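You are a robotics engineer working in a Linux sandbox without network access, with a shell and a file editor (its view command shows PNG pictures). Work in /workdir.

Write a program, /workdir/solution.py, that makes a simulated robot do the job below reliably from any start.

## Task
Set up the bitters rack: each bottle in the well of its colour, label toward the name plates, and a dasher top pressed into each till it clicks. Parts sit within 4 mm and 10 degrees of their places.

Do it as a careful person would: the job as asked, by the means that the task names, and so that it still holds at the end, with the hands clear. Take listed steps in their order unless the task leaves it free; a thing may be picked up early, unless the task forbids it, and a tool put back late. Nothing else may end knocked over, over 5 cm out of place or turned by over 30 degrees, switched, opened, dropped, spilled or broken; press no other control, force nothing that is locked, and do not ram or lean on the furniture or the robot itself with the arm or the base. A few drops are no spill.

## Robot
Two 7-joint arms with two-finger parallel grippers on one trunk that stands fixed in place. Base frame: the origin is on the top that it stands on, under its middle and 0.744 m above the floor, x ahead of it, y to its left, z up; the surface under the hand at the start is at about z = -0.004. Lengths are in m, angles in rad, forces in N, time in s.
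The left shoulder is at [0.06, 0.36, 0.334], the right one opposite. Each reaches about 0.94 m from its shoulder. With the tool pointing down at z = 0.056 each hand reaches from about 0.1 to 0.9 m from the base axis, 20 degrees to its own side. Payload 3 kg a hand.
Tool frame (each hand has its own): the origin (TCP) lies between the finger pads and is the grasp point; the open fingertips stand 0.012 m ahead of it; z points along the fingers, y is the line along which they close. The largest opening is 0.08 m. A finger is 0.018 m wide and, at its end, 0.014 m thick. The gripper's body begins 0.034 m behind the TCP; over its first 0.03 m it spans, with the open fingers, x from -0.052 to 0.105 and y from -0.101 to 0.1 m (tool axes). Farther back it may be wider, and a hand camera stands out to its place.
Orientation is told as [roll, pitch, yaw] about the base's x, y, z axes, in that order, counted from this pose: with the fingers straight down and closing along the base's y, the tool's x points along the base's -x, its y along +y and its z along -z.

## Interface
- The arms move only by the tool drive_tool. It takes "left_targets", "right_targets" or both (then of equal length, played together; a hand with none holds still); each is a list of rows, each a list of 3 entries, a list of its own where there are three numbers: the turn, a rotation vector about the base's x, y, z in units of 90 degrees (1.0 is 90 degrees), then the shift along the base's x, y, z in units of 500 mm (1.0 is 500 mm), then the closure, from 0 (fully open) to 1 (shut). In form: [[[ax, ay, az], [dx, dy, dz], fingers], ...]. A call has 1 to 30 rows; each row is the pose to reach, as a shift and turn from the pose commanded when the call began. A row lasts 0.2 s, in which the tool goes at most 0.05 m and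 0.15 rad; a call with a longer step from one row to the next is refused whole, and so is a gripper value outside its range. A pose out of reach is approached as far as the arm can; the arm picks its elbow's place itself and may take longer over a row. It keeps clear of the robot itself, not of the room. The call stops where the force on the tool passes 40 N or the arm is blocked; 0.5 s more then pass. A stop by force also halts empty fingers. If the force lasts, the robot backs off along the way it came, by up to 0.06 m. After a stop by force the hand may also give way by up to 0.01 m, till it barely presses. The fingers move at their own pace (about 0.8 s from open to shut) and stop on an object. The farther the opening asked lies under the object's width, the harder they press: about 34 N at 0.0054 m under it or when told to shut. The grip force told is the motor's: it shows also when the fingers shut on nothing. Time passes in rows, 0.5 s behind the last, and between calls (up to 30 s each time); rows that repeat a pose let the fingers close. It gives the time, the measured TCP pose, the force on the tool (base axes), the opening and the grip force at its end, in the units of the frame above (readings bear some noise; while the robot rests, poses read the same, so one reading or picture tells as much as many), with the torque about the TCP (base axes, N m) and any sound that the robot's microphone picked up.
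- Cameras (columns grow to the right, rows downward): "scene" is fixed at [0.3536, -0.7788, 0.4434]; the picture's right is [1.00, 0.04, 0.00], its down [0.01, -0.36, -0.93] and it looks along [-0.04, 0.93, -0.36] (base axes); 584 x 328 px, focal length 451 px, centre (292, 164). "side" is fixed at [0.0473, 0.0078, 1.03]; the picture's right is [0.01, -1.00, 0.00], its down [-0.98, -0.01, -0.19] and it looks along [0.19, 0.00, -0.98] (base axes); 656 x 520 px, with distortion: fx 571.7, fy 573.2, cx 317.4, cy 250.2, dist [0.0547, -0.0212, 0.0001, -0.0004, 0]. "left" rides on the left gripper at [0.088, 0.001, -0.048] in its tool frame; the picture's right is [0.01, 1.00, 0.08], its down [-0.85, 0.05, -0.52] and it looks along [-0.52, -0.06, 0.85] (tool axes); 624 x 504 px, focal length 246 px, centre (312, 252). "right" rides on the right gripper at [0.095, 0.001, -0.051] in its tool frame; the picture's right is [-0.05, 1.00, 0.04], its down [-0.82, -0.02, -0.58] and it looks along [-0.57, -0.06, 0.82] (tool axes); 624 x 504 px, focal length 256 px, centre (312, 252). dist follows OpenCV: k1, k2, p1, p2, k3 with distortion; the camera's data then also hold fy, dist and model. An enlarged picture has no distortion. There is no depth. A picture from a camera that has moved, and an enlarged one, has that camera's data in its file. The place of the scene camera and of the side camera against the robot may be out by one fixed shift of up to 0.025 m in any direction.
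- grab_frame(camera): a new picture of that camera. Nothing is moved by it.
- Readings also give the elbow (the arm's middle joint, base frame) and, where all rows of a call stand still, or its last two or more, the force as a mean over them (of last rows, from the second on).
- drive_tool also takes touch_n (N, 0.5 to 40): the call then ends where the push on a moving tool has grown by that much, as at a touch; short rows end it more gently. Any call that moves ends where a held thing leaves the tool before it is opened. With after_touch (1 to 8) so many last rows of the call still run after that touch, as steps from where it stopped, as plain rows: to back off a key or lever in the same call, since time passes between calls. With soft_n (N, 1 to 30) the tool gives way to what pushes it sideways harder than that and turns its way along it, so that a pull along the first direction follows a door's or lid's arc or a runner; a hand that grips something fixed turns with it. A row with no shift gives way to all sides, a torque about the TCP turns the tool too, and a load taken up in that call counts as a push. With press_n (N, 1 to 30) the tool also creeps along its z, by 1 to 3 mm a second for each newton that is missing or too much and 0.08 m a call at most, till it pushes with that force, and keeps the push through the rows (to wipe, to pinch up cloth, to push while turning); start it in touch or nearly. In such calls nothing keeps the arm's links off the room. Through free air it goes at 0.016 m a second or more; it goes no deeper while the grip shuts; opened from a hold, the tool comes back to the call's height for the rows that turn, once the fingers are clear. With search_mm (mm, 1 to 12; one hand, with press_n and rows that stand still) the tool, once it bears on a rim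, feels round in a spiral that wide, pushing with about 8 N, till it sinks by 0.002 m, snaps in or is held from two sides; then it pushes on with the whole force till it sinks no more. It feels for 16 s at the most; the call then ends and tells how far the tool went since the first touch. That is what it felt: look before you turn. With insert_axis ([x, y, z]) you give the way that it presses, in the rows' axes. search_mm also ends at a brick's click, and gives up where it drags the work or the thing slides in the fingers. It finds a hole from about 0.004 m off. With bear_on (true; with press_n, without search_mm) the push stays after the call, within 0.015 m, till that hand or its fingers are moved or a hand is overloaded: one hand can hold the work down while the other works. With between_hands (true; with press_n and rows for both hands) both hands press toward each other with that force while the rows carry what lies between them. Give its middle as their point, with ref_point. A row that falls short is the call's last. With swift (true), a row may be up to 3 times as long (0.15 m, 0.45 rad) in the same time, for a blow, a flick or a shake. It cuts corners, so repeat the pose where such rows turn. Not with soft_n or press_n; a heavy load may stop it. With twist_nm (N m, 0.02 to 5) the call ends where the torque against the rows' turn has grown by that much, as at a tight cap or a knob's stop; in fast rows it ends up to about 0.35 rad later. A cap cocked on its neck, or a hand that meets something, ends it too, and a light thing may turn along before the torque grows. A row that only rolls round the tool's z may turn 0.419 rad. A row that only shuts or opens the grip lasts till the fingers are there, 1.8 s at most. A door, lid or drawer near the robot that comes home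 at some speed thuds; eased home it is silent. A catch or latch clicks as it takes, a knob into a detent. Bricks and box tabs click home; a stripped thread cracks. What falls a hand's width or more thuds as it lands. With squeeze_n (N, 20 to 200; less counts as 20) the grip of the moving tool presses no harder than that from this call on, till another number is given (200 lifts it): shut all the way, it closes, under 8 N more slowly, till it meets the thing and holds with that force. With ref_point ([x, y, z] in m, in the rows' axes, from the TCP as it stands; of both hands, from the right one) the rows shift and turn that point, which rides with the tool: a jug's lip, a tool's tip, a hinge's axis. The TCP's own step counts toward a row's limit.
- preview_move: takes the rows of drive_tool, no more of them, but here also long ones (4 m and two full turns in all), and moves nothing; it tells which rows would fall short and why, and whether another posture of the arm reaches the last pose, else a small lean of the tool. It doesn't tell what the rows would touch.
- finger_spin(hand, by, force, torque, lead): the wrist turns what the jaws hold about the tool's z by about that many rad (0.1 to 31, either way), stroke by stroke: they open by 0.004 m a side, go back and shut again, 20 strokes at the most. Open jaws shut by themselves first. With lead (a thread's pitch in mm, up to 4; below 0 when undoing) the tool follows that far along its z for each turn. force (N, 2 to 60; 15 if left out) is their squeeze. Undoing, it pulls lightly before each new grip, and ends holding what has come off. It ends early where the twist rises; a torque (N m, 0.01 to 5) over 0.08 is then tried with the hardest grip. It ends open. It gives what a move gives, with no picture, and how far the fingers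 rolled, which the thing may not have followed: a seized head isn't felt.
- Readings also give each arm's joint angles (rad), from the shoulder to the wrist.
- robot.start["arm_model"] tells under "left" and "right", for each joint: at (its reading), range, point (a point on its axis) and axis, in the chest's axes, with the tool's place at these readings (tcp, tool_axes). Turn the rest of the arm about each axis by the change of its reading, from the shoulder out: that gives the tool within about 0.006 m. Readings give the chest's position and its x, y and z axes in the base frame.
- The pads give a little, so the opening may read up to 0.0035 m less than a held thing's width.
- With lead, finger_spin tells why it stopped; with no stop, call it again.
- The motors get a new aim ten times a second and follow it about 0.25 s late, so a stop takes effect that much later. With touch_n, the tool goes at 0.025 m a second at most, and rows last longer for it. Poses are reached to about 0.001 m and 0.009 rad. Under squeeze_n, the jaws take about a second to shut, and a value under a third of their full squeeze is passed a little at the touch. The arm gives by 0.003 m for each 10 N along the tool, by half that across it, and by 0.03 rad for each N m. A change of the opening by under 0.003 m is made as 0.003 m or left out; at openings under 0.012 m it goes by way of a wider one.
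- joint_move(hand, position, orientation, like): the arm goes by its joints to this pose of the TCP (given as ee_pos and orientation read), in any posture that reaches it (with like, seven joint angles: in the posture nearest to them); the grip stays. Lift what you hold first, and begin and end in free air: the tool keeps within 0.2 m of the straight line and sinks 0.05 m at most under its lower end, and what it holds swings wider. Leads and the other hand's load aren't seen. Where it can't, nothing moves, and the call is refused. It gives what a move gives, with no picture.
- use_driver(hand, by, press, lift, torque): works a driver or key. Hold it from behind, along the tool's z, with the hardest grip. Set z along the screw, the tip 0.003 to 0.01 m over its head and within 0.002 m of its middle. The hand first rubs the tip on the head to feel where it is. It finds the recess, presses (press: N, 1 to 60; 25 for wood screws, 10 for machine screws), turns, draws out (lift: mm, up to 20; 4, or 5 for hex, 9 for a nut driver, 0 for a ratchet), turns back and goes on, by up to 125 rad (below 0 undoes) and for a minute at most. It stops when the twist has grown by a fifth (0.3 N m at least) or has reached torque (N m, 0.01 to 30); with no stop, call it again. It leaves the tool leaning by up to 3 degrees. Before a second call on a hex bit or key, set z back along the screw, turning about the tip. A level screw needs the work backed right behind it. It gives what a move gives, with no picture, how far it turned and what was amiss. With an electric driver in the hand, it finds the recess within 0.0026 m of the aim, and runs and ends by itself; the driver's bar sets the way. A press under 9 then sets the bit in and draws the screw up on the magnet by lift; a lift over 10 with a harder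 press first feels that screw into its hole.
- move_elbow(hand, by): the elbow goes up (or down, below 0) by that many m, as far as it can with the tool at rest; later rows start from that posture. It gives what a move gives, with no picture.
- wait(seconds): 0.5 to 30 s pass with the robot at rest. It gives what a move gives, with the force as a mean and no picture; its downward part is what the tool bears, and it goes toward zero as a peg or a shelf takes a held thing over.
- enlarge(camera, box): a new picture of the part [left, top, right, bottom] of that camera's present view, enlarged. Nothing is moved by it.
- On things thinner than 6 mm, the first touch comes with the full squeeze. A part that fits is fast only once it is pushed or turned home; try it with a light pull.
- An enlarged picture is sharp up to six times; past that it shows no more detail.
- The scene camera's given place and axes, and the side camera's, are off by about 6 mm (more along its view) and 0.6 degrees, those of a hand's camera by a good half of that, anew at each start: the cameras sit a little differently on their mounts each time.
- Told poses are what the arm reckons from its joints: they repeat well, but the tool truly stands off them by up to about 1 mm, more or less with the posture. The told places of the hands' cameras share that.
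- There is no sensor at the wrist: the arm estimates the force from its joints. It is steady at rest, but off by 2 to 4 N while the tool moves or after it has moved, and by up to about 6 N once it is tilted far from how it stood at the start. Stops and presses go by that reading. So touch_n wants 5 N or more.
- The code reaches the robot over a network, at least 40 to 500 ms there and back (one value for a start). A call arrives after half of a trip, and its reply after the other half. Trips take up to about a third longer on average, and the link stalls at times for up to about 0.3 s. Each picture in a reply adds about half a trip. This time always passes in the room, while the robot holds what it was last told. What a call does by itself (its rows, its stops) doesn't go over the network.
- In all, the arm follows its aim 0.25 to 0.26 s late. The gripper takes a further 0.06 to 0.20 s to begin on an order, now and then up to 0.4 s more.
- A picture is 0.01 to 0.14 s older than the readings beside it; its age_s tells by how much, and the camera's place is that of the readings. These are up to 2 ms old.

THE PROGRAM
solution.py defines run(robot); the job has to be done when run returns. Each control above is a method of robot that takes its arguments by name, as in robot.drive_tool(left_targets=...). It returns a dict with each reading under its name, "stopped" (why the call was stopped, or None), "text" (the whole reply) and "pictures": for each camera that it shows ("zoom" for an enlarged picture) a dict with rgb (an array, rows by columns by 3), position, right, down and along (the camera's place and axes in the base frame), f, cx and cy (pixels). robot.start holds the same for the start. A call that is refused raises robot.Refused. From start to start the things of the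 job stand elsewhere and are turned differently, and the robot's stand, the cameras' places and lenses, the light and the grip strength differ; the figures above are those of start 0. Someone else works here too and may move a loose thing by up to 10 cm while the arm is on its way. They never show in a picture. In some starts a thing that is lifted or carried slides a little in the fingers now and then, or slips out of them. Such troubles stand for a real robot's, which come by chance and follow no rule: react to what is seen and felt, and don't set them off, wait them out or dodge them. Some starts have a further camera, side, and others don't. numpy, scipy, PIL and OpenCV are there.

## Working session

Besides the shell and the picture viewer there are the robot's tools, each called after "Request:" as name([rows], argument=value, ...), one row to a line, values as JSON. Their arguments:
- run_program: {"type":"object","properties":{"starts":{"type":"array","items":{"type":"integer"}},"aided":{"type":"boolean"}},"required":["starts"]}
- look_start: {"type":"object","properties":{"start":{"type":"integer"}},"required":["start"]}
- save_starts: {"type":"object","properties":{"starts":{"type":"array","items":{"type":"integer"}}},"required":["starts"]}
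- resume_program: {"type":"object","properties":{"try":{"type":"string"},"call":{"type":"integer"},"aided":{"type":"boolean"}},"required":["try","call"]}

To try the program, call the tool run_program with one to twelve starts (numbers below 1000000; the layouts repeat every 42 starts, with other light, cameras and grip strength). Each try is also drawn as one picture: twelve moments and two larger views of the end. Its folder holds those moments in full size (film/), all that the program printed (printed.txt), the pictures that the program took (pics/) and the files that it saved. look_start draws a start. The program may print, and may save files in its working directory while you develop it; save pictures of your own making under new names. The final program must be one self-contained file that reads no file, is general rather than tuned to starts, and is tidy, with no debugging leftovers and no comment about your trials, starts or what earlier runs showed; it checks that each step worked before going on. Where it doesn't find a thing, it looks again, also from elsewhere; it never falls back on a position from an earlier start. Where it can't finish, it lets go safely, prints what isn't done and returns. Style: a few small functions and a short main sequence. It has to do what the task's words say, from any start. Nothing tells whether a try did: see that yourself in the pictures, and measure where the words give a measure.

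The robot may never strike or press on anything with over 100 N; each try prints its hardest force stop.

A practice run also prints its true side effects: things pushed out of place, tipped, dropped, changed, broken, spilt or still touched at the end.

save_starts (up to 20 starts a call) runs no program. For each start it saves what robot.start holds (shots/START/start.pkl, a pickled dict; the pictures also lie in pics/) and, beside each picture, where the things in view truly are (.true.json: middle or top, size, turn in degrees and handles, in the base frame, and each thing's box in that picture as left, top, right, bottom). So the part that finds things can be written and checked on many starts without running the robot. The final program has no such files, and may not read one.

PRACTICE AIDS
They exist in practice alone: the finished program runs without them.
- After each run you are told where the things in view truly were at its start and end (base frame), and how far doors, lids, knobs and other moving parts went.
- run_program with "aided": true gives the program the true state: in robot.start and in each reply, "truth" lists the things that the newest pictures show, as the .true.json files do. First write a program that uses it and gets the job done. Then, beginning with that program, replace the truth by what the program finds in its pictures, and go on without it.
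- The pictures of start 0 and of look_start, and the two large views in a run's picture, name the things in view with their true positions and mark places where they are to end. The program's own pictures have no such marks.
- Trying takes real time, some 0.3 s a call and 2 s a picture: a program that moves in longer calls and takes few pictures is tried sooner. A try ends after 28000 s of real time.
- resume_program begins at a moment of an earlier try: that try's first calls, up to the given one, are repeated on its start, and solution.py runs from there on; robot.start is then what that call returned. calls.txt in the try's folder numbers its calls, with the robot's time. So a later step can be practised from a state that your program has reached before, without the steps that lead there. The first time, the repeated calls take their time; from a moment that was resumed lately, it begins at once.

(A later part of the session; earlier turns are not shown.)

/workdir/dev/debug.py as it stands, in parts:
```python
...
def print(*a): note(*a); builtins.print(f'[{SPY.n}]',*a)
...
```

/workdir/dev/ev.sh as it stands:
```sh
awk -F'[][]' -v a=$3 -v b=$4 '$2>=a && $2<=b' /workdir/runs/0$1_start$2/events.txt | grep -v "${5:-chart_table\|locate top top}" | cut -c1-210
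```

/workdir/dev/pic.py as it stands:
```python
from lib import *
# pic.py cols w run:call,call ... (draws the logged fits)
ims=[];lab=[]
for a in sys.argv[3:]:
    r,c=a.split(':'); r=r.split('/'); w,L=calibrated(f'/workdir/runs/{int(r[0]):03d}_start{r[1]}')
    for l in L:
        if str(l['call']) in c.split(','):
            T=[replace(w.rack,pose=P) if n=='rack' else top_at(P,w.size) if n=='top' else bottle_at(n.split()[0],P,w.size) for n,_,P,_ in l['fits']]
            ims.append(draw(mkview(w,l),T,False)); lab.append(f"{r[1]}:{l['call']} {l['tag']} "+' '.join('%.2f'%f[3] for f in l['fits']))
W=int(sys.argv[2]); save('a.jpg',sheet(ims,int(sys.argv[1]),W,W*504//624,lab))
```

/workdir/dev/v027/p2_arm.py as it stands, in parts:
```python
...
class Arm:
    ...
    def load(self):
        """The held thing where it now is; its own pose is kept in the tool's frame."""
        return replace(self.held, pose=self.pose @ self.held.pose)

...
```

Request:
run_program(starts=[84,93,96,98,99,100,101,102,103,104,105,106], aided=true)

```text
start 84: the program ran to its end; ended at 1372 s after 674 calls; force stops 0; side effects: none; picture: runs/027_start84/film.png
truly, at the start (base frame, m): bitters rack middle [0.403, -0.018, 0.015], turned -103.0 degrees; orange bitters bottle middle [0.324, 0.339, 0.048], turned -173.0 degrees; celery bitters bottle middle [0.239, -0.256, 0.048], turned -32.0 degrees; cherry bitters bottle middle [0.1, 0.078, 0.048], turned -80.0 degrees; lemon bitters bottle middle [0.377, 0.228, 0.048], turned -62.0 degrees; lavender bitters bottle middle [0.012, -0.129, 0.048], turned 47.0 degrees; dasher top middle [0.262, 0.102, 0.007], turned 40.0 degrees; dasher top middle [0.187, 0.195, 0.007], turned 89.0 degrees; dasher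 top middle [0.159, 0.118, 0.007], turned -92.0 degrees; dasher top middle [0.087, -0.072, 0.007], turned -158.0 degrees; dasher top middle [0.285, -0.062, 0.007], turned 73.0 degrees; leaflet middle [0.59, -0.052, 0.134], turned -99.0 degrees
truly, at the end (base frame, m): bitters rack middle [0.403, -0.018, 0.015], turned -103.0 degrees; orange bitters bottle middle [0.448, 0.114, 0.061], turned -103.0 degrees; celery bitters bottle middle [0.432, 0.046, 0.061], turned -103.0 degrees; cherry bitters bottle middle [0.416, -0.021, 0.061], turned -107.0 degrees; lemon bitters bottle middle [0.4, -0.088, 0.061], turned -102.0 degrees; lavender bitters bottle middle [0.383, -0.156, 0.061], turned -104.0 degrees; dasher top middle [0.448, 0.114, 0.121], turned 67.0 degrees; dasher top middle [0.432, 0.046, 0.121], turned 113.0 degrees; dasher top middle [0.416, -0.021, 0.121], turned 72.0 degrees; dasher top middle [0.383, -0.156, 0.121], turned 35.0 degrees; dasher top middle [0.4, -0.088, 0.121], turned -128.0 degrees
[410] Setback: the top left the fingers.
[506] Setback: the top left the fingers.
[672] real 1943 cpu 349

start 93: the program ran to its end; ended at 1273 s after 568 calls; force stops 0; side effects: none; picture: runs/027_start93/film.png
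truly, at the start (base frame, m): bitters rack middle [0.459, 0.126, 0.009], turned -94.0 degrees; orange bitters bottle middle [0.289, 0.295, 0.041], turned 9.0 degrees; celery bitters bottle middle [0.542, 0.368, 0.041], turned -13.0 degrees; cherry bitters bottle middle [0.339, 0.073, 0.041], turned -67.0 degrees; lemon bitters bottle middle [0.328, 0.38, 0.041], turned 67.0 degrees; lavender bitters bottle middle [0.291, -0.149, 0.041], turned 129.0 degrees; dasher top middle [0.173, -0.208, 0.001], turned -139.0 degrees; dasher top middle [0.08, -0.014, 0.001], turned -129.0 degrees; dasher top middle [0.175, 0.077, 0.001], turned 112.0 degrees; dasher top middle [0.356, 0.009, 0.001], turned -9.0 degrees; dasher top middle [0.243, -0.059, 0.001], turned -11.0 degrees; leaflet middle [0.69, 0.094, 0.115], turned -104.0 degrees; dasher block middle [0.264, 0.089, -0.002], turned -114.0 degrees
truly, at the end (base frame, m): bitters rack middle [0.459, 0.126, 0.009], turned -94.0 degrees; orange bitters bottle middle [0.48, 0.26, 0.054], turned -94.0 degrees; celery bitters bottle middle [0.476, 0.192, 0.054], turned -92.0 degrees; cherry bitters bottle middle [0.472, 0.125, 0.054], turned -93.0 degrees; lemon bitters bottle middle [0.468, 0.058, 0.054], turned -94.0 degrees; lavender bitters bottle middle [0.463, -0.01, 0.054], turned -95.0 degrees; dasher top middle [0.468, 0.058, 0.112], turned -38.0 degrees; dasher top middle [0.48, 0.26, 0.112], turned 57.0 degrees; dasher top middle [0.476, 0.192, 0.112], turned -34.0 degrees; dasher top middle [0.463, -0.01, 0.112], turned -55.0 degrees; dasher top middle [0.472, 0.125, 0.112], turned -52.0 degrees
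[307] Setback: the left arm has no clear way.
[393] Setback: the top is not where it was.
[568] real 1841 cpu 333

start 96: the program ran to its end; ended at 1185 s after 506 calls; force stops 0; side effects: none; picture: runs/027_start96/film.png
truly, at the start (base frame, m): bitters rack middle [0.399, 0.087, 0.015], turned -84.0 degrees; orange bitters bottle middle [0.131, -0.051, 0.049], turned 131.0 degrees; celery bitters bottle middle [0.212, 0.362, 0.049], turned 88.0 degrees; cherry bitters bottle middle [0.467, 0.349, 0.049], turned 21.0 degrees; lemon bitters bottle middle [0.312, -0.195, 0.049], turned 11.0 degrees; lavender bitters bottle middle [0.09, 0.142, 0.049], turned -46.0 degrees; dasher top middle [0.494, 0.083, 0.007], turned 71.0 degrees; dasher top middle [0.121, -0.248, 0.007], turned 26.0 degrees; dasher top middle [0.172, -0.139, 0.007], turned 112.0 degrees; dasher top middle [0.253, 0.26, 0.007], turned -175.0 degrees; dasher top middle [0.278, 0.141, 0.007], turned 38.0 degrees; leaflet middle [0.692, 0.129, 0.123], turned -92.0 degrees; dasher block middle [0.264, -0.026, 0.004], turned -92.0 degrees
truly, at the end (base frame, m): bitters rack middle [0.399, 0.087, 0.015], turned -84.0 degrees; orange bitters bottle middle [0.398, 0.229, 0.063], turned -84.0 degrees; celery bitters bottle middle [0.406, 0.158, 0.063], turned -84.0 degrees; cherry bitters bottle middle [0.412, 0.087, 0.063], turned -84.0 degrees; lemon bitters bottle middle [0.42, 0.018, 0.063], turned -85.0 degrees; lavender bitters bottle middle [0.427, -0.055, 0.063], turned -84.0 degrees; dasher top middle [0.412, 0.087, 0.124], turned 34.0 degrees; dasher top middle [0.42, 0.018, 0.124], turned 32.0 degrees; dasher top middle [0.427, -0.055, 0.124],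 turned -44.0 degrees; dasher top middle [0.398, 0.229, 0.124], turned 47.0 degrees; dasher top middle [0.406, 0.158, 0.124], turned 72.0 degrees
[506] real 1710 cpu 282

start 98: the program ran to its end; ended at 1416 s after 752 calls; force stops 0; side effects: dasher on the floor; picture: runs/027_start98/film.png
truly, at the start (base frame, m): bitters rack middle [0.381, 0.113, 0.015], turned -89.0 degrees; orange bitters bottle middle [0.319, -0.116, 0.049], turned -66.0 degrees; celery bitters bottle middle [0.303, 0.343, 0.049], turned 168.0 degrees; cherry bitters bottle middle [0.096, -0.182, 0.049], turned -110.0 degrees; lemon bitters bottle middle [0.281, 0.248, 0.049], turned 45.0 degrees; lavender bitters bottle middle [0.398, 0.368, 0.049], turned -4.0 degrees; dasher top middle [0.16, 0.109, 0.007], turned 27.0 degrees; dasher top middle [0.166, 0.01, 0.007], turned 120.0 degrees; dasher top middle [0.256, -0.104, 0.007], turned 61.0 degrees; dasher top middle [0.289, 0.069, 0.007], turned -50.0 degrees; dasher top middle [0.487, 0.117, 0.007], turned 143.0 degrees; leaflet middle [0.649, 0.072, 0.121], turned -112.0 degrees; dasher block middle [0.249, 0.074, 0.004], turned -104.0 degrees
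truly, at the end (base frame, m): bitters rack middle [0.381, 0.113, 0.015], turned -89.0 degrees; orange bitters bottle middle [0.392, 0.256, 0.063], turned -89.0 degrees; celery bitters bottle middle [0.395, 0.185, 0.063], turned -89.0 degrees; cherry bitters bottle middle [0.396, 0.113, 0.063], turned -87.0 degrees; lemon bitters bottle middle [0.396, 0.042, 0.063], turned -88.0 degrees; lavender bitters bottle middle [0.398, -0.03, 0.063], turned -90.0 degrees; dasher top middle [0.395, 0.185, 0.125], turned 6.0 degrees; dasher top middle [0.392, 0.256, 0.125], turned 78.0 degrees; dasher top middle [0.398, -0.03, 0.125], turned -66.0 degrees; dasher top middle [0.692, -0.144, -0.733], turned 63.0 degrees; dasher top middle [0.396, 0.113, 0.125], turned -66.0 degrees
[211] Setback: the lemon bottle left the fingers.
[471] Setback: the top left the fingers.
[518] Setback: the top is not where it was.
[543] Setback: the top is not where it seemed to be.
[575] Setback: no further top is in sight and within reach.
[604] Setback: the top is not where it was.
[629] Setback: the top is not where it seemed to be.
[653] Setback: no further top is in sight and within reach.
[680] Setback: no further top is in sight and within reach.
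[703] Setback: no further top is in sight and within reach.
[728] Setback: no further top is in sight and within reach.
[750] Setback: no further top is in sight and within reach.
[752] Not done: the lemon bottle has no top clicked in.
[752] real 1959 cpu 367

start 99: the program ran to its end; ended at 1141 s after 542 calls; force stops 0; side effects: none; picture: runs/027_start99/film.png
truly, at the start (base frame, m): bitters rack middle [0.387, 0.115, 0.019], turned -4.0 degrees; orange bitters bottle middle [0.515, -0.138, 0.052], turned -108.0 degrees; celery bitters bottle middle [0.253, 0.276, 0.052], turned -129.0 degrees; cherry bitters bottle middle [0.399, 0.207, 0.052], turned 5.0 degrees; lemon bitters bottle middle [0.541, 0.2, 0.052], turned -33.0 degrees; lavender bitters bottle middle [0.353, -0.063, 0.052], turned -173.0 degrees; dasher top middle [0.416, -0.085, 0.01], turned 124.0 degrees; dasher top middle [0.49, -0.247, 0.01], turned -20.0 degrees; dasher top middle [0.373, -0.241, 0.01], turned -91.0 degrees; dasher top middle [0.139, -0.071, 0.01], turned -105.0 degrees; dasher top middle [0.299, -0.28, 0.01], turned -4.0 degrees; leaflet middle [0.697, 0.009, 0.138], turned -87.0 degrees; dasher block middle [0.298, -0.127, 0.008], turned -83.0 degrees
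truly, at the end (base frame, m): bitters rack middle [0.387, 0.115, 0.019], turned -4.0 degrees; orange bitters bottle middle [0.25, 0.137, 0.065], turned -4.0 degrees; celery bitters bottle middle [0.318, 0.133, 0.065], turned -6.0 degrees; cherry bitters bottle middle [0.387, 0.129, 0.065], turned -3.0 degrees; lemon bitters bottle middle [0.458, 0.124, 0.065], turned -4.0 degrees; lavender bitters bottle middle [0.526, 0.12, 0.065], turned -3.0 degrees; dasher top middle [0.387, 0.129, 0.125], turned -74.0 degrees; dasher top middle [0.25, 0.137, 0.125], turned -62.0 degrees; dasher top middle [0.526, 0.12, 0.125], turned -85.0 degrees; dasher top middle [0.318, 0.133, 0.125], turned 64.0 degrees; dasher top middle [0.458, 0.124, 0.125], turned -44.0 degrees
[183] Setback: the lavender bottle left the fingers.
[256] Setback: the top is not where it was.
[452] Setback: the top left the fingers.
[542] real 1630 cpu 254

start 100: the program ran to its end; ended at 946 s after 507 calls; force stops 0; side effects: none; picture: runs/027_start100/film.png
truly, at the start (base frame, m): bitters rack middle [0.446, 0.29, 0.014], turned -73.0 degrees; orange bitters bottle middle [0.349, 0.542, 0.047], turned -112.0 degrees; celery bitters bottle middle [0.341, -0.248, 0.047], turned 66.0 degrees; cherry bitters bottle middle [0.246, 0.439, 0.047], turned -135.0 degrees; lemon bitters bottle middle [0.123, -0.035, 0.047], turned -72.0 degrees; lavender bitters bottle middle [0.262, 0.623, 0.047], turned 164.0 degrees; dasher top middle [0.373, 0.001, 0.006], turned -5.0 degrees; dasher top middle [0.258, 0.493, 0.006], turned -52.0 degrees; dasher top middle [0.292, 0.31, 0.006], turned -28.0 degrees; dasher top middle [0.193, 0.348, 0.006], turned -138.0 degrees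; dasher top middle [0.269, -0.093, 0.006], turned -24.0 degrees; leaflet middle [0.676, 0.218, 0.132], turned -93.0 degrees; dasher block middle [0.25, 0.139, 0.004], turned -92.0 degrees
truly, at the end (base frame, m): bitters rack middle [0.446, 0.29, 0.014], turned -73.0 degrees; orange bitters bottle middle [0.418, 0.426, 0.06], turned -72.0 degrees; celery bitters bottle middle [0.438, 0.361, 0.06], turned -73.0 degrees; cherry bitters bottle middle [0.459, 0.294, 0.06], turned -72.0 degrees; lemon bitters bottle middle [0.479, 0.228, 0.06], turned -73.0 degrees; lavender bitters bottle middle [0.499, 0.163, 0.06], turned -73.0 degrees; dasher top middle [0.459, 0.294, 0.119], turned 57.0 degrees; dasher top middle [0.418, 0.426, 0.119], turned 67.0 degrees; dasher top middle [0.438, 0.361, 0.119], turned 8.0 degrees; dasher top middle [0.479, 0.228, 0.119], turned 18.0 degrees; dasher top middle [0.499, 0.163, 0.119], turned -47.0 degrees
[506] real 1269 cpu 162

start 101: the program ran to its end; ended at 1384 s after 596 calls; force stops 0; side effects: none; picture: runs/027_start101/film.png
truly, at the start (base frame, m): bitters rack middle [0.401, -0.18, 0.013], turned -70.0 degrees; orange bitters bottle middle [0.24, -0.473, 0.044], turned -79.0 degrees; celery bitters bottle middle [0.198, 0.193, 0.044], turned 92.0 degrees; cherry bitters bottle middle [0.339, -0.601, 0.044], turned 174.0 degrees; lemon bitters bottle middle [0.321, 0.115, 0.044], turned 94.0 degrees; lavender bitters bottle middle [0.203, -0.065, 0.044], turned 126.0 degrees; dasher top middle [0.334, -0.45, 0.005], turned -97.0 degrees; dasher top middle [0.231, -0.156, 0.005], turned -49.0 degrees; dasher top middle [0.469, -0.07, 0.005], turned 148.0 degrees; dasher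 top middle [0.534, -0.357, 0.004], turned 32.0 degrees; dasher top middle [0.377, -0.414, 0.005], turned -96.0 degrees; leaflet middle [0.617, -0.068, 0.117], turned -80.0 degrees; dasher block middle [0.279, -0.295, 0.002], turned -64.0 degrees
truly, at the end (base frame, m): bitters rack middle [0.401, -0.18, 0.013], turned -70.0 degrees; orange bitters bottle middle [0.368, -0.05, 0.057], turned -71.0 degrees; celery bitters bottle middle [0.392, -0.113, 0.057], turned -70.0 degrees; cherry bitters bottle middle [0.413, -0.176, 0.057], turned -69.0 degrees; lemon bitters bottle middle [0.436, -0.239, 0.057], turned -70.0 degrees; lavender bitters bottle middle [0.459, -0.299, 0.057], turned -70.0 degrees; dasher top middle [0.413, -0.176, 0.114], turned -30.0 degrees; dasher top middle [0.459, -0.299, 0.114], turned -71.0 degrees; dasher top middle [0.392, -0.113, 0.114], turned 3.0 degrees; dasher top middle [0.368, -0.05, 0.114], turned 58.0 degrees; dasher top middle [0.436, -0.239, 0.114], turned 166.0 degrees
[293] Setback: the top left the fingers.
[333] Setback: the top left the fingers.
[595] real 1871 cpu 319

start 102: the program ran to its end; ended at 1028 s after 485 calls; force stops 0; side effects: none; picture: runs/027_start102/film.png
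truly, at the start (base frame, m): bitters rack middle [0.517, 0.099, 0.01], turned 88.0 degrees; orange bitters bottle middle [0.327, -0.141, 0.043], turned 23.0 degrees; celery bitters bottle middle [0.366, 0.33, 0.043], turned -56.0 degrees; cherry bitters bottle middle [0.323, 0.255, 0.043], turned -67.0 degrees; lemon bitters bottle middle [0.183, -0.258, 0.043], turned 45.0 degrees; lavender bitters bottle middle [0.333, 0.423, 0.043], turned 56.0 degrees; dasher top middle [0.245, -0.139, 0.002], turned 59.0 degrees; dasher top middle [0.227, 0.089, 0.002], turned -92.0 degrees; dasher top middle [0.157, -0.067, 0.002], turned 21.0 degrees; dasher top middle [0.338, -0.254, 0.002], turned -128.0 degrees; dasher top middle [0.359, 0.125, 0.002], turned 137.0 degrees; leaflet middle [0.686, -0.067, 0.124], turned -100.0 degrees; dasher block middle [0.287, 0.036, 0.012], turned -96.0 degrees
truly, at the end (base frame, m): bitters rack middle [0.517, 0.099, 0.01], turned 88.0 degrees; orange bitters bottle middle [0.501, -0.041, 0.057], turned 89.0 degrees; celery bitters bottle middle [0.502, 0.029, 0.057], turned 88.0 degrees; cherry bitters bottle middle [0.504, 0.098, 0.057], turned 89.0 degrees; lemon bitters bottle middle [0.506, 0.169, 0.057], turned 87.0 degrees; lavender bitters bottle middle [0.508, 0.24, 0.057], turned 89.0 degrees; dasher top middle [0.501, -0.041, 0.118], turned -128.0 degrees; dasher top middle [0.508, 0.24, 0.118], turned 4.0 degrees; dasher top middle [0.504, 0.098, 0.118], turned 39.0 degrees; dasher top middle [0.502, 0.029, 0.118], turned -61.0 degrees; dasher top middle [0.506, 0.169, 0.118], turned 74.0 degrees
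[485] real 1470 cpu 204

start 103: the program ran to its end; ended at 1013 s after 515 calls; force stops 0; side effects: none; picture: runs/027_start103/film.png
truly, at the start (base frame, m): bitters rack middle [0.384, 0.105, 0.012], turned -87.0 degrees; orange bitters bottle middle [0.334, -0.186, 0.044], turned -46.0 degrees; celery bitters bottle middle [0.27, 0.271, 0.044], turned 58.0 degrees; cherry bitters bottle middle [0.502, 0.486, 0.044], turned 151.0 degrees; lemon bitters bottle middle [0.351, -0.262, 0.044], turned 107.0 degrees; lavender bitters bottle middle [0.273, 0.361, 0.044], turned 82.0 degrees; dasher top middle [0.178, 0.092, 0.003], turned -80.0 degrees; dasher top middle [0.527, 0.302, 0.003], turned 173.0 degrees; dasher top middle [0.315, -0.127, 0.003], turned -16.0 degrees; dasher top middle [0.247, -0.09, 0.003], turned -46.0 degrees; dasher top middle [0.505, 0.143, 0.003], turned -93.0 degrees; leaflet middle [0.675, 0.073, 0.115], turned -91.0 degrees; dasher block middle [0.262, 0.099, 0.001], turned -90.0 degrees
truly, at the end (base frame, m): bitters rack middle [0.384, 0.105, 0.012], turned -87.0 degrees; orange bitters bottle middle [0.39, 0.243, 0.058], turned -88.0 degrees; celery bitters bottle middle [0.394, 0.175, 0.058], turned -87.0 degrees; cherry bitters bottle middle [0.398, 0.105, 0.058], turned -88.0 degrees; lemon bitters bottle middle [0.401, 0.036, 0.058], turned -87.0 degrees; lavender bitters bottle middle [0.404, -0.033, 0.058], turned -87.0 degrees; dasher top middle [0.394, 0.175, 0.117], turned 21.0 degrees; dasher top middle [0.39, 0.243, 0.117], turned 59.0 degrees; dasher top middle [0.401, 0.036, 0.117], turned 29.0 degrees; dasher top middle [0.404, -0.033, 0.117], turned -56.0 degrees; dasher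 top middle [0.398, 0.105, 0.117], turned 28.0 degrees
[287] Setback: the top is not where it was.
[515] real 1562 cpu 248

start 104: the program ran to its end; ended at 1356 s after 594 calls; force stops 0; side effects: none; picture: runs/027_start104/film.png
truly, at the start (base frame, m): bitters rack middle [0.436, -0.067, 0.013], turned 113.0 degrees; orange bitters bottle middle [0.191, 0.072, 0.046], turned 121.0 degrees; celery bitters bottle middle [0.216, 0.217, 0.046], turned 78.0 degrees; cherry bitters bottle middle [0.29, 0.227, 0.046], turned -122.0 degrees; lemon bitters bottle middle [0.502, -0.357, 0.046], turned -50.0 degrees; lavender bitters bottle middle [0.245, -0.249, 0.046], turned -105.0 degrees; dasher top middle [0.325, 0.148, 0.004], turned 91.0 degrees; dasher top middle [0.171, -0.047, 0.004], turned 75.0 degrees; dasher top middle [0.152, -0.121, 0.004], turned -160.0 degrees; dasher top middle [0.287, -0.354, 0.004], turned 4.0 degrees; dasher top middle [0.29, -0.166, 0.004], turned 15.0 degrees; leaflet middle [0.645, 0.0, 0.131], turned -88.0 degrees; dasher block middle [0.242, -0.085, 0.002], turned -87.0 degrees
truly, at the end (base frame, m): bitters rack middle [0.436, -0.067, 0.013], turned 113.0 degrees; orange bitters bottle middle [0.478, -0.202, 0.06], turned 113.0 degrees; celery bitters bottle middle [0.451, -0.137, 0.06], turned 113.0 degrees; cherry bitters bottle middle [0.424, -0.071, 0.06], turned 113.0 degrees; lemon bitters bottle middle [0.396, -0.007, 0.06], turned 115.0 degrees; lavender bitters bottle middle [0.369, 0.059, 0.06], turned 113.0 degrees; dasher top middle [0.396, -0.007, 0.121], turned 42.0 degrees; dasher top middle [0.478, -0.202, 0.121], turned -67.0 degrees; dasher top middle [0.451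, -0.137, 0.121], turned 6.0 degrees; dasher top middle [0.424, -0.071, 0.121], turned 52.0 degrees; dasher top middle [0.369, 0.059, 0.121], turned 32.0 degrees
[160] Setback: the cherry bottle did not go down all the way.
[322] Setback: the top has moved.
[594] real 1793 cpu 290

start 105: the program ran to its end; ended at 1262 s after 545 calls; force stops 0; side effects: none; picture: runs/027_start105/film.png
truly, at the start (base frame, m): bitters rack middle [0.359, 0.008, 0.011], turned -109.0 degrees; orange bitters bottle middle [0.228, 0.139, 0.044], turned -59.0 degrees; celery bitters bottle middle [0.17, 0.269, 0.044], turned -127.0 degrees; cherry bitters bottle middle [0.235, -0.384, 0.044], turned -143.0 degrees; lemon bitters bottle middle [0.338, 0.283, 0.044], turned -15.0 degrees; lavender bitters bottle middle [0.12, -0.201, 0.044], turned -124.0 degrees; dasher top middle [0.252, -0.281, 0.002], turned 96.0 degrees; dasher top middle [0.232, 0.056, 0.002], turned 100.0 degrees; dasher top middle [0.334, -0.352, 0.002], turned -102.0 degrees; dasher top middle [0.337, -0.208, 0.002], turned 35.0 degrees; dasher top middle [0.024, -0.213, 0.002], turned 81.0 degrees; leaflet middle [0.58, -0.1, 0.127], turned -87.0 degrees
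truly, at the end (base frame, m): bitters rack middle [0.359, 0.008, 0.011], turned -109.0 degrees; orange bitters bottle middle [0.416, 0.136, 0.057], turned -109.0 degrees; celery bitters bottle middle [0.394, 0.07, 0.057], turned -109.0 degrees; cherry bitters bottle middle [0.371, 0.003, 0.057], turned -108.0 degrees; lemon bitters bottle middle [0.349, -0.063, 0.057], turned -109.0 degrees; lavender bitters bottle middle [0.326, -0.129, 0.057], turned -110.0 degrees; dasher top middle [0.394, 0.07, 0.118], turned -28.0 degrees; dasher top middle [0.326, -0.129, 0.118], turned -41.0 degrees; dasher top middle [0.371, 0.003, 0.118], turned -29.0 degrees; dasher top middle [0.349, -0.063, 0.118], turned -48.0 degrees; dasher top middle [0.416, 0.136, 0.118], turned -140.0 degrees
[162] Setback: the cherry bottle did not go down all the way.
[453] Setback: the top left the fingers.
[542] real 1752 cpu 292

start 106: the program ran to its end; ended at 876 s after 468 calls; force stops 0; side effects: none; picture: runs/027_start106/film.png
truly, at the start (base frame, m): bitters rack middle [0.446, -0.032, 0.013], turned 110.0 degrees; orange bitters bottle middle [0.297, -0.441, 0.046], turned -114.0 degrees; celery bitters bottle middle [0.481, -0.375, 0.046], turned 24.0 degrees; cherry bitters bottle middle [0.244, 0.03, 0.046], turned -77.0 degrees; lemon bitters bottle middle [0.118, 0.246, 0.046], turned -103.0 degrees; lavender bitters bottle middle [0.148, -0.037, 0.046], turned -179.0 degrees; dasher top middle [0.367, -0.362, 0.005], turned 152.0 degrees; dasher top middle [0.142, -0.156, 0.005], turned -6.0 degrees; dasher top middle [0.308, -0.311, 0.005], turned 111.0 degrees; dasher top middle [0.53, -0.252, 0.005], turned -18.0 degrees; dasher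 top middle [0.448, -0.325, 0.005], turned 166.0 degrees; leaflet middle [0.66, -0.04, 0.13], turned -85.0 degrees
truly, at the end (base frame, m): bitters rack middle [0.445, -0.032, 0.013], turned 111.0 degrees; orange bitters bottle middle [0.481, -0.165, 0.059], turned 110.0 degrees; celery bitters bottle middle [0.457, -0.102, 0.059], turned 111.0 degrees; cherry bitters bottle middle [0.432, -0.036, 0.059], turned 111.0 degrees; lemon bitters bottle middle [0.409, 0.028, 0.059], turned 111.0 degrees; lavender bitters bottle middle [0.385, 0.092, 0.059], turned 112.0 degrees; dasher top middle [0.481, -0.165, 0.118], turned -63.0 degrees; dasher top middle [0.432, -0.036, 0.118], turned -27.0 degrees; dasher top middle [0.409, 0.028, 0.118], turned 29.0 degrees; dasher top middle [0.457, -0.102, 0.118], turned 40.0 degrees; dasher top middle [0.385, 0.092, 0.118], turned 39.0 degrees
[468] real 1411 cpu 202
```

```bash
cd /workdir/dev; mkdir -p v027; cp p?_*.py v027/; sh ev.sh 27 98 455 655 chart_table; python3 - <<'E'
import pickle
L=pickle.load(open('/workdir/runs/027_start98/log.pkl','rb')); last=None
T={int(l.split()[0]):l.split()[1] for l in open('/workdir/runs/027_start98/calls.txt') if l.split()[0].isdigit()}
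for l in L:
    if l['call']>450 and l['truth']:
        s=[(t['centre'],t['tilt']) for t in l['truth'] if 'top' in t['name'] and t['centre'][2]<.1]
        if s and s!=last: print(l['call'],T[l['call']],l['tag'],s); last=s
E
sed -n 466,474p ../runs/027_start98/calls.txt; sh ev.sh 27 104 135 161; sh ev.sh 27 105 140 163
```

```text
[455] locate top top 0.76 [-0.9 -0.1  0. ] [ 0.  0. -0.]
[455] plan top [0.29  0.069 0.006] right [ 0.83  0.45  0.39  2.33 -1.18  0.76 -0.62]
[461] locate re_top top 0.75 [-0.6 -0.1  0. ] [0.  0.  0.4]
[465] fetch top r c20.2 w26.0 tilt 30
[471] ! drive_tool right stopped in row 8 (right hand): the held thing left the tool; the commanded pose is now the {'heard': 'thud'}
[471] Setback: the top left the fingers.
[472] ! joint_move right  {'heard': 'thud'}
[490] locate top top 0.26 [0. 0. 0.] [0. 0. 0.]
[492] locate top top 0.44 [-1.9  0.5  0. ] [0. 0. 0.]
[497] locate press_top top 0.72 [-0.1 -0.8  0. ] [ 0.  0. -0.]
[499] ! drive_tool left  {'heard': 'snap'}
[501] locate press_top top 0.69 [-1.  -0.1  0. ] [ 0.  0. -0.]
[501] press_top orange
[504] locate press_top top 0.71 [ 1.3 -0.7  0. ] [ 0.  0. -0.]
[506] ! drive_tool left  {'heard': 'snap'}
[508] locate press_top top 0.69 [-1.   0.3  0. ] [ 0.  0. -0.]
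[508] press_top celery
[511] locate press_top top 0.75 [ 0.5 -0.3  0. ] [ 0.  0. -0.]
[513] ! drive_tool left  {'heard': 'snap'}
[515] locate press_top top 0.74 [-0.4 -0.2  0. ] [0. 0. 0.]
[515] press_top cherry
[518] locate press_top top 0.20 [0. 0. 0.] [0. 0. 0.]
[518] Setback: the top is not where it was.
[541] locate top top 0.26 [0. 0. 0.] [0. 0. 0.]
[543] locate top top 0.38 [-0.2  2.2  0. ] [0. 0. 0.]
[543] Setback: the top is not where it seemed to be.
[565] locate top top 0.15 [0. 0. 0.] [0. 0. 0.]
[567] locate top top 0.37 [-0.6 -0.4  0. ] [ 0.  0. -0.]
[571] locate press_top top 0.66 [ 0.6 -0.6  0. ] [ 0.  0. -0.]
[573] ! drive_tool left  {'heard': 'snap'}
[575] locate press_top top 0.70 [-0.6 -0.5  0. ] [ 0.  0. -0.]
[575] press_top lavender
[575] Setback: no further top is in sight and within reach.
[598] locate top top 0.15 [0. 0. 0.] [0. 0. 0.]
[600] locate top top 0.42 [-1.1 -0.3  0. ] [0. 0. 0.]
[604] locate press_top top 0.24 [0. 0. 0.] [0. 0. 0.]
[604] Setback: the top is not where it was.
[627] locate top top 0.26 [0. 0. 0.] [0. 0. 0.]
[629] locate top top 0.39 [-0.  -0.7  0. ] [0. 0. 0.]
[629] Setback: the top is not where it seemed to be.
[651] locate top top 0.14 [0. 0. 0.] [0. 0. 0.]
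[653] locate top top 0.36 [-3.8 -1.1  0. ] [0. 0. 0.]
[653] Setback: no further top is in sight and within reach.
452 887.9 put_top [([0.289, 0.069, 0.007], 91)]
476 933.8 survey [([0.692, -0.144, -0.733], 91)]
466 916.7 s preview_move
467 918.9 s drive_tool
468 919.0 s preview_move
469 923.5 s drive_tool
470 923.5 s preview_move
471 925.5 s drive_tool
472 928.2 s joint_move
473 929.2 s joint_move
474 932.1 s joint_move
[136] locate bottle celery bottle 0.60 [-0.7 -0.4  0. ] [ 0.  0. -1.]
[138] locate bottle cherry bottle 0.73 [4.6 6.8 0. ] [ 0.   0.  57.5]
[141] locate bottle cherry bottle 0.73 [1.9 0.  0. ] [0.  0.  1.2]
[141] plan cherry bottle [ 0.29   0.227 -0.008] left [ 0.39 -0.17  0.03  2.81  0.23  1.    0.21]
[145] locate re_bottle cherry bottle 0.58 [-0.5 -0.2  0. ] [ 0.   0.  -0.2]
[149] fetch cherry l c3.8 w20.2 tilt 30
[156] locate put_rack rack 0.89 [-0.3 -0.3  0. ] [ 0.   0.  -0.1]
[157] locate held_ cherry bottle 0.48 [-0.5 -0.6 -1.1] [-0.2  0.1  0.5]
[157] locate held_ cherry bottle 0.60 [-11.  -13.6   4.3] [-11.1   8.7   0.7]
[160] ! drive_tool left  {'ince the first touch': [0.003, 0.0002, -0.0015]}
[160] Setback: the cherry bottle did not go down all the way.
[140] locate bottle cherry bottle 0.69 [-5.7 -3.5  0. ] [ 0.   0.  36.8]
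[142] locate bottle cherry bottle 0.76 [ 0.3 -0.4  0. ] [ 0.   0.  -0.5]
[142] plan cherry bottle [ 0.235 -0.384 -0.009] right [-0.46 -0.25  0.01  2.97  0.36  1.18  0.21]
[146] locate re_bottle cherry bottle 0.68 [0.1 0.1 0. ] [0.  0.  0.1]
[150] fetch cherry r c5.4 w20.1 tilt 45
[158] locate put_rack rack 0.89 [ 1.2 -1.   0. ] [ 0.   0.  -0.2]
[159] locate held_ cherry bottle 0.46 [ 0.5 -0.2  0.2] [-0.  -0.1  0.1]
[159] locate held_ cherry bottle 0.66 [ 5.7 -2.   2.6] [-1.5 -4.5  0.1]
[162] ! drive_tool right  {'ince the first touch': [0.0053, 0.0, -0.0024]}
[162] Setback: the cherry bottle did not go down all the way.
```

```bash
cd /workdir/dev; cat u13.py; python3 pic.py 3 520 27/104:157 27/105:159 27/98:461,492,600,518; python3 - <<'E'
import pickle
for r,c in ((104,157),(105,159)):
    L=pickle.load(open(f'/workdir/runs/027_start{r}/log.pkl','rb'))
    l=[l for l in L if l['call']==c][0]; print([(t['centre'],t['tilt'],t['yaw']) for t in l['truth'] if 'cherry' in t['name']],[(f[2]@[0,0,.052,1]).round(4) for f in l['fits']])
E
sh ev.sh 27 98 280 456 | grep -v "locate\|lower"
```

```text
from lib import *
import re,glob
for r in runs('01[89]*')+runs('02*'):
    E=open(r+'/events.txt').read().split('\n'); L=None
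    for i,l in enumerate(E):
        if 'left the fingers' in l:
            f=[x for x in E[:i] if ' fetch ' in x or ' plan ' in x]; pl=[x for x in f if ' plan ' in x][-1]; n=int(l[1:l.index(']')]); L=L or log(r)
            re_=[x for x in L if x['tag'].startswith('re_') and x['call']<n][-1]; nm='dasher top' if 'top' in l else l.split()[3]
            before=np.array([u['centre'] for x in L if x['call']<=n and x['call']>n-250 for u in x['truth'] or [] if nm in u['name']])
            after={tuple(np.round(u['centre'],2).tolist())+(u['tilt'],) for x in L if n<x['call']<n+22 and x['tag']=='survey' for u in x['truth'] or [] if nm in u['name'] and norm(before-u['centre'],axis=1).min()>.002}
            print(r[-11:],n-re_['call'],re.findall(r'row \d+',E[i-1]),'thud' in E[i-1],nm[-6:],re_['guess'][:2,3],list(after)[:2])
w=blank(24); P=w.arms[1].chain(np.array([[-1.2,0.47,0.48,2.7,2.57,-0.52,0.42]]))[0][0]; print(P,np.degrees(np.arcsin(P[:3,1]@[-.66,.75,0])))
[([0.424, -0.072, 0.105], 0, 112.0)] [array([ 0.4229, -0.0721,  0.1018,  1.    ]), array([ 0.4201, -0.0753,  0.1057,  1.    ])]
[([0.37, 0.005, 0.103], 0, -109.0)] [array([0.3705, 0.0045, 0.1016, 1.    ]), array([0.3717, 0.004 , 0.1038, 1.    ])]
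[285] fetch lemon  l c4.5 w20.1 tilt 30
[302] plan top [ 0.466 -0.332  0.006] right [-0.52  0.39  0.27  2.51  1.11  0.77  0.4 ]
[311] fetch top r c5.3 w21.5 tilt 45
[334] plan top [ 0.257 -0.105  0.006] right [ 0.34  0.33  0.56  2.54 -0.33  0.84  0.14]
[342] fetch top r c8.1 w21.3 tilt 28
[362] plan top [0.161 0.109 0.006] left [0.68 0.14 0.17 2.87 1.15 0.67 0.22]
[374] fetch top l c9.1 w21.3 tilt 37
[397] plan top [0.167 0.009 0.006] left [ 0.91  0.29  0.31  2.54 -0.04  0.67  0.22]
[407] fetch top l c13.8 w21.5 tilt 20
[425] plan top [0.464 0.423 0.006] left [-0.63  0.38  0.16  2.5   1.14  0.8   0.38]
[433] fetch top l c6.2 w21.5 tilt 45
[455] plan top [0.29  0.069 0.006] right [ 0.83  0.45  0.39  2.33 -1.18  0.76 -0.62]
```

View /workdir/view/a.jpg

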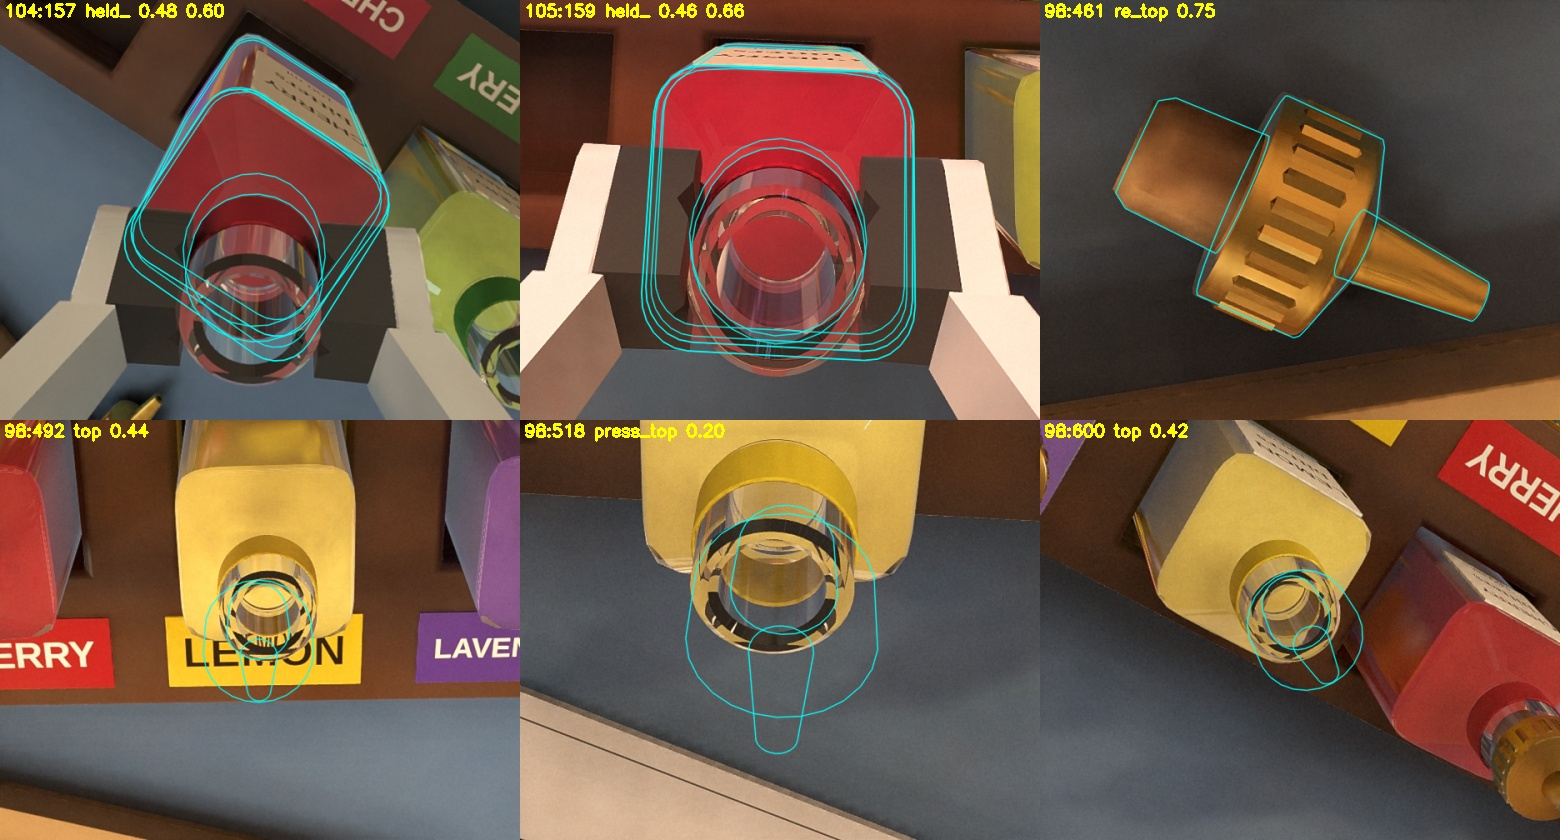

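```bash
cd /workdir/dev; sed -i '$d' u13.py; OMP_NUM_THREADS=1 python3 u13.py | cut -c1-130; grep -h "locate top top" ../runs/02[0-7]_*/events.txt | awk '{print substr($5,1,3)}' | sort | uniq -c | tr '\n' ';'; grep "locate top top 0.[45]" ../runs/02[0-7]_*/events.txt | cut -c9-90
```

```text
/018_start5 5 [] False er top [0.46 0.28] [(0.45, -0.18, 0.01, 91)]
/018_start9 4 ['row 4'] False vender [ 0.29 -0.15] [(0.24, -0.19, 0.01, 90)]
/018_start9 4 ['row 4'] False vender [ 0.5  -0.38] [(0.45, -0.36, 0.01, 90)]
/018_start9 5 [] False vender [0.25 0.42] [(0.36, 0.4, 0.01, 90)]
/018_start9 5 [] False er top [ 0.08 -0.01] [(0.19, 0.1, 0.0, 91)]
020_start13 25 ['row 6'] True er top [0.47 0.39] [(0.52, 0.58, 0.01, 91)]
020_start19 6 ['row 8'] True er top [0.53 0.23] [(0.55, 0.08, 0.0, 91)]
021_start22 19 ['row 13'] True er top [ 0.53 -0.25] [(0.44, -0.36, 0.0, 91)]
021_start26 4 ['row 4'] False orange [ 0.21 -0.17] []
021_start26 25 [] False er top [0.28 0.05] [(0.4, -0.15, 0.01, 91)]
021_start26 6 ['row 5'] False er top [0.34 0.21] [(0.49, 0.24, 0.01, 91)]
021_start28 4 ['row 4'] False celery [ 0.12 -0.18] [(0.12, -0.18, 0.05, 0)]
021_start30 4 ['row 4'] False celery [0.33 0.25] []
021_start31 8 ['row 6'] False er top [0.51 0.24] [(0.39, 0.27, 0.0, 91)]
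021_start32 6 ['row 13'] True er top [ 0.42 -0.41] [(0.6, -0.23, 0.01, 62)]
021_start32 13 ['row 4'] True er top [ 0.44 -0.36] [(0.5, -0.17, 0.01, 91)]
021_start32 6 ['row 1'] False er top [ 0.4  -0.33] [(0.39, -0.3, 0.01, 91)]
022_start30 8 ['row 7'] True er top [0.36 0.37] [(0.58, 0.29, 0.0, 91)]
022_start39 6 ['row 4'] True er top [ 0.47 -0.36] [(0.46, -0.43, 0.0, 91)]
024_start88 28 ['row 8'] False er top [ 0.45 -0.43] [(0.57, -0.47, 0.01, 62)]
024_start89 6 ['row 8'] True er top [0.29 0.02] [(0.15, 0.04, 0.01, 91)]
024_start89 12 ['row 4'] True er top [0.15 0.04] [(0.42, 0.08, 0.01, 91)]
024_start89 6 ['row 8'] True er top [0.46 0.21] [(0.67, 0.43, 0.01, 91)]
024_start89 6 ['row 6'] False er top [0.47 0.18] [(0.53, 0.29, 0.01, 91)]
024_start97 10 ['row 6'] True er top [ 0.42 -0.09] [(0.49, 0.44, 0.01, 91)]
024_start97 6 ['row 5'] False er top [ 0.16 -0.42] [(0.43, -0.47, 0.01, 91)]
27_start101 8 ['row 7'] True er top [ 0.38 -0.41] [(0.42, -0.38, 0.0, 91)]
27_start101 6 ['row 4'] False er top [0.45 0.27] [(0.36, 0.36, 0.0, 91)]
27_start105 22 ['row 15'] False er top [ 0.02 -0.21] [(0.31, 0.28, 0.0, 91)]
027_start84 8 ['row 17'] True er top [0.47 0.36] [(0.48, 0.16, 0.01, 91)]
027_start84 8 ['row 7'] True er top [ 0.09 -0.07] [(0.51, -0.43, 0.01, 91)]
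027_start98 4 ['row 4'] False lemon [0.28 0.25] []
027_start98 10 ['row 8'] True er top [0.29 0.07] [(0.69, -0.14, -0.73, 91)]
027_start99 4 ['row 4'] False vender [ 0.35 -0.06] [(0.36, -0.06, 0.05, 0)]
027_start99 4 ['row 4'] False er top [ 0.43 -0.39] [(0.43, -0.3, 0.01, 91)]
      9 0.1;     22 0.2;     15 0.3;      5 0.4;      6 0.5;     46 0.6;    581 0.7;    187 0.8;023_start12/events.txt:[50] locate top top 0.40 [4.9 3.3 0. ] [-0.  -0.  97.5]
024_start85/events.txt:[358] locate top top 0.58 [ 0.3 -0.8  0. ] [ 0.  0. -0.]
024_start88/events.txt:[303] locate top top 0.59 [0.2 1.4 0. ] [ 0.  0. -0.]
024_start94/events.txt:[334] locate top top 0.51 [-0.3  2.5  0. ] [0. 0. 0.]
024_start95/events.txt:[237] locate top top 0.41 [10.3  1.9  0. ] [  0.    0.  101
027_start102/events.txt:[260] locate top top 0.46 [0.9 1.9 0. ] [0. 0. 0.]
027_start93/events.txt:[249] locate top top 0.53 [0.7 0.7 0. ] [ 0.  0. -0.]
027_start93/events.txt:[386] locate top top 0.51 [-1.1 -1.1  0. ] [0. 0. 0.]
027_start96/events.txt:[298] locate top top 0.58 [ 0.1 -0.3  0. ] [0. 0. 0.]
027_start98/events.txt:[492] locate top top 0.44 [-1.9  0.5  0. ] [0. 0. 0.]
027_start98/events.txt:[600] locate top top 0.42 [-1.1 -0.3  0. ] [0. 0. 0.]
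```

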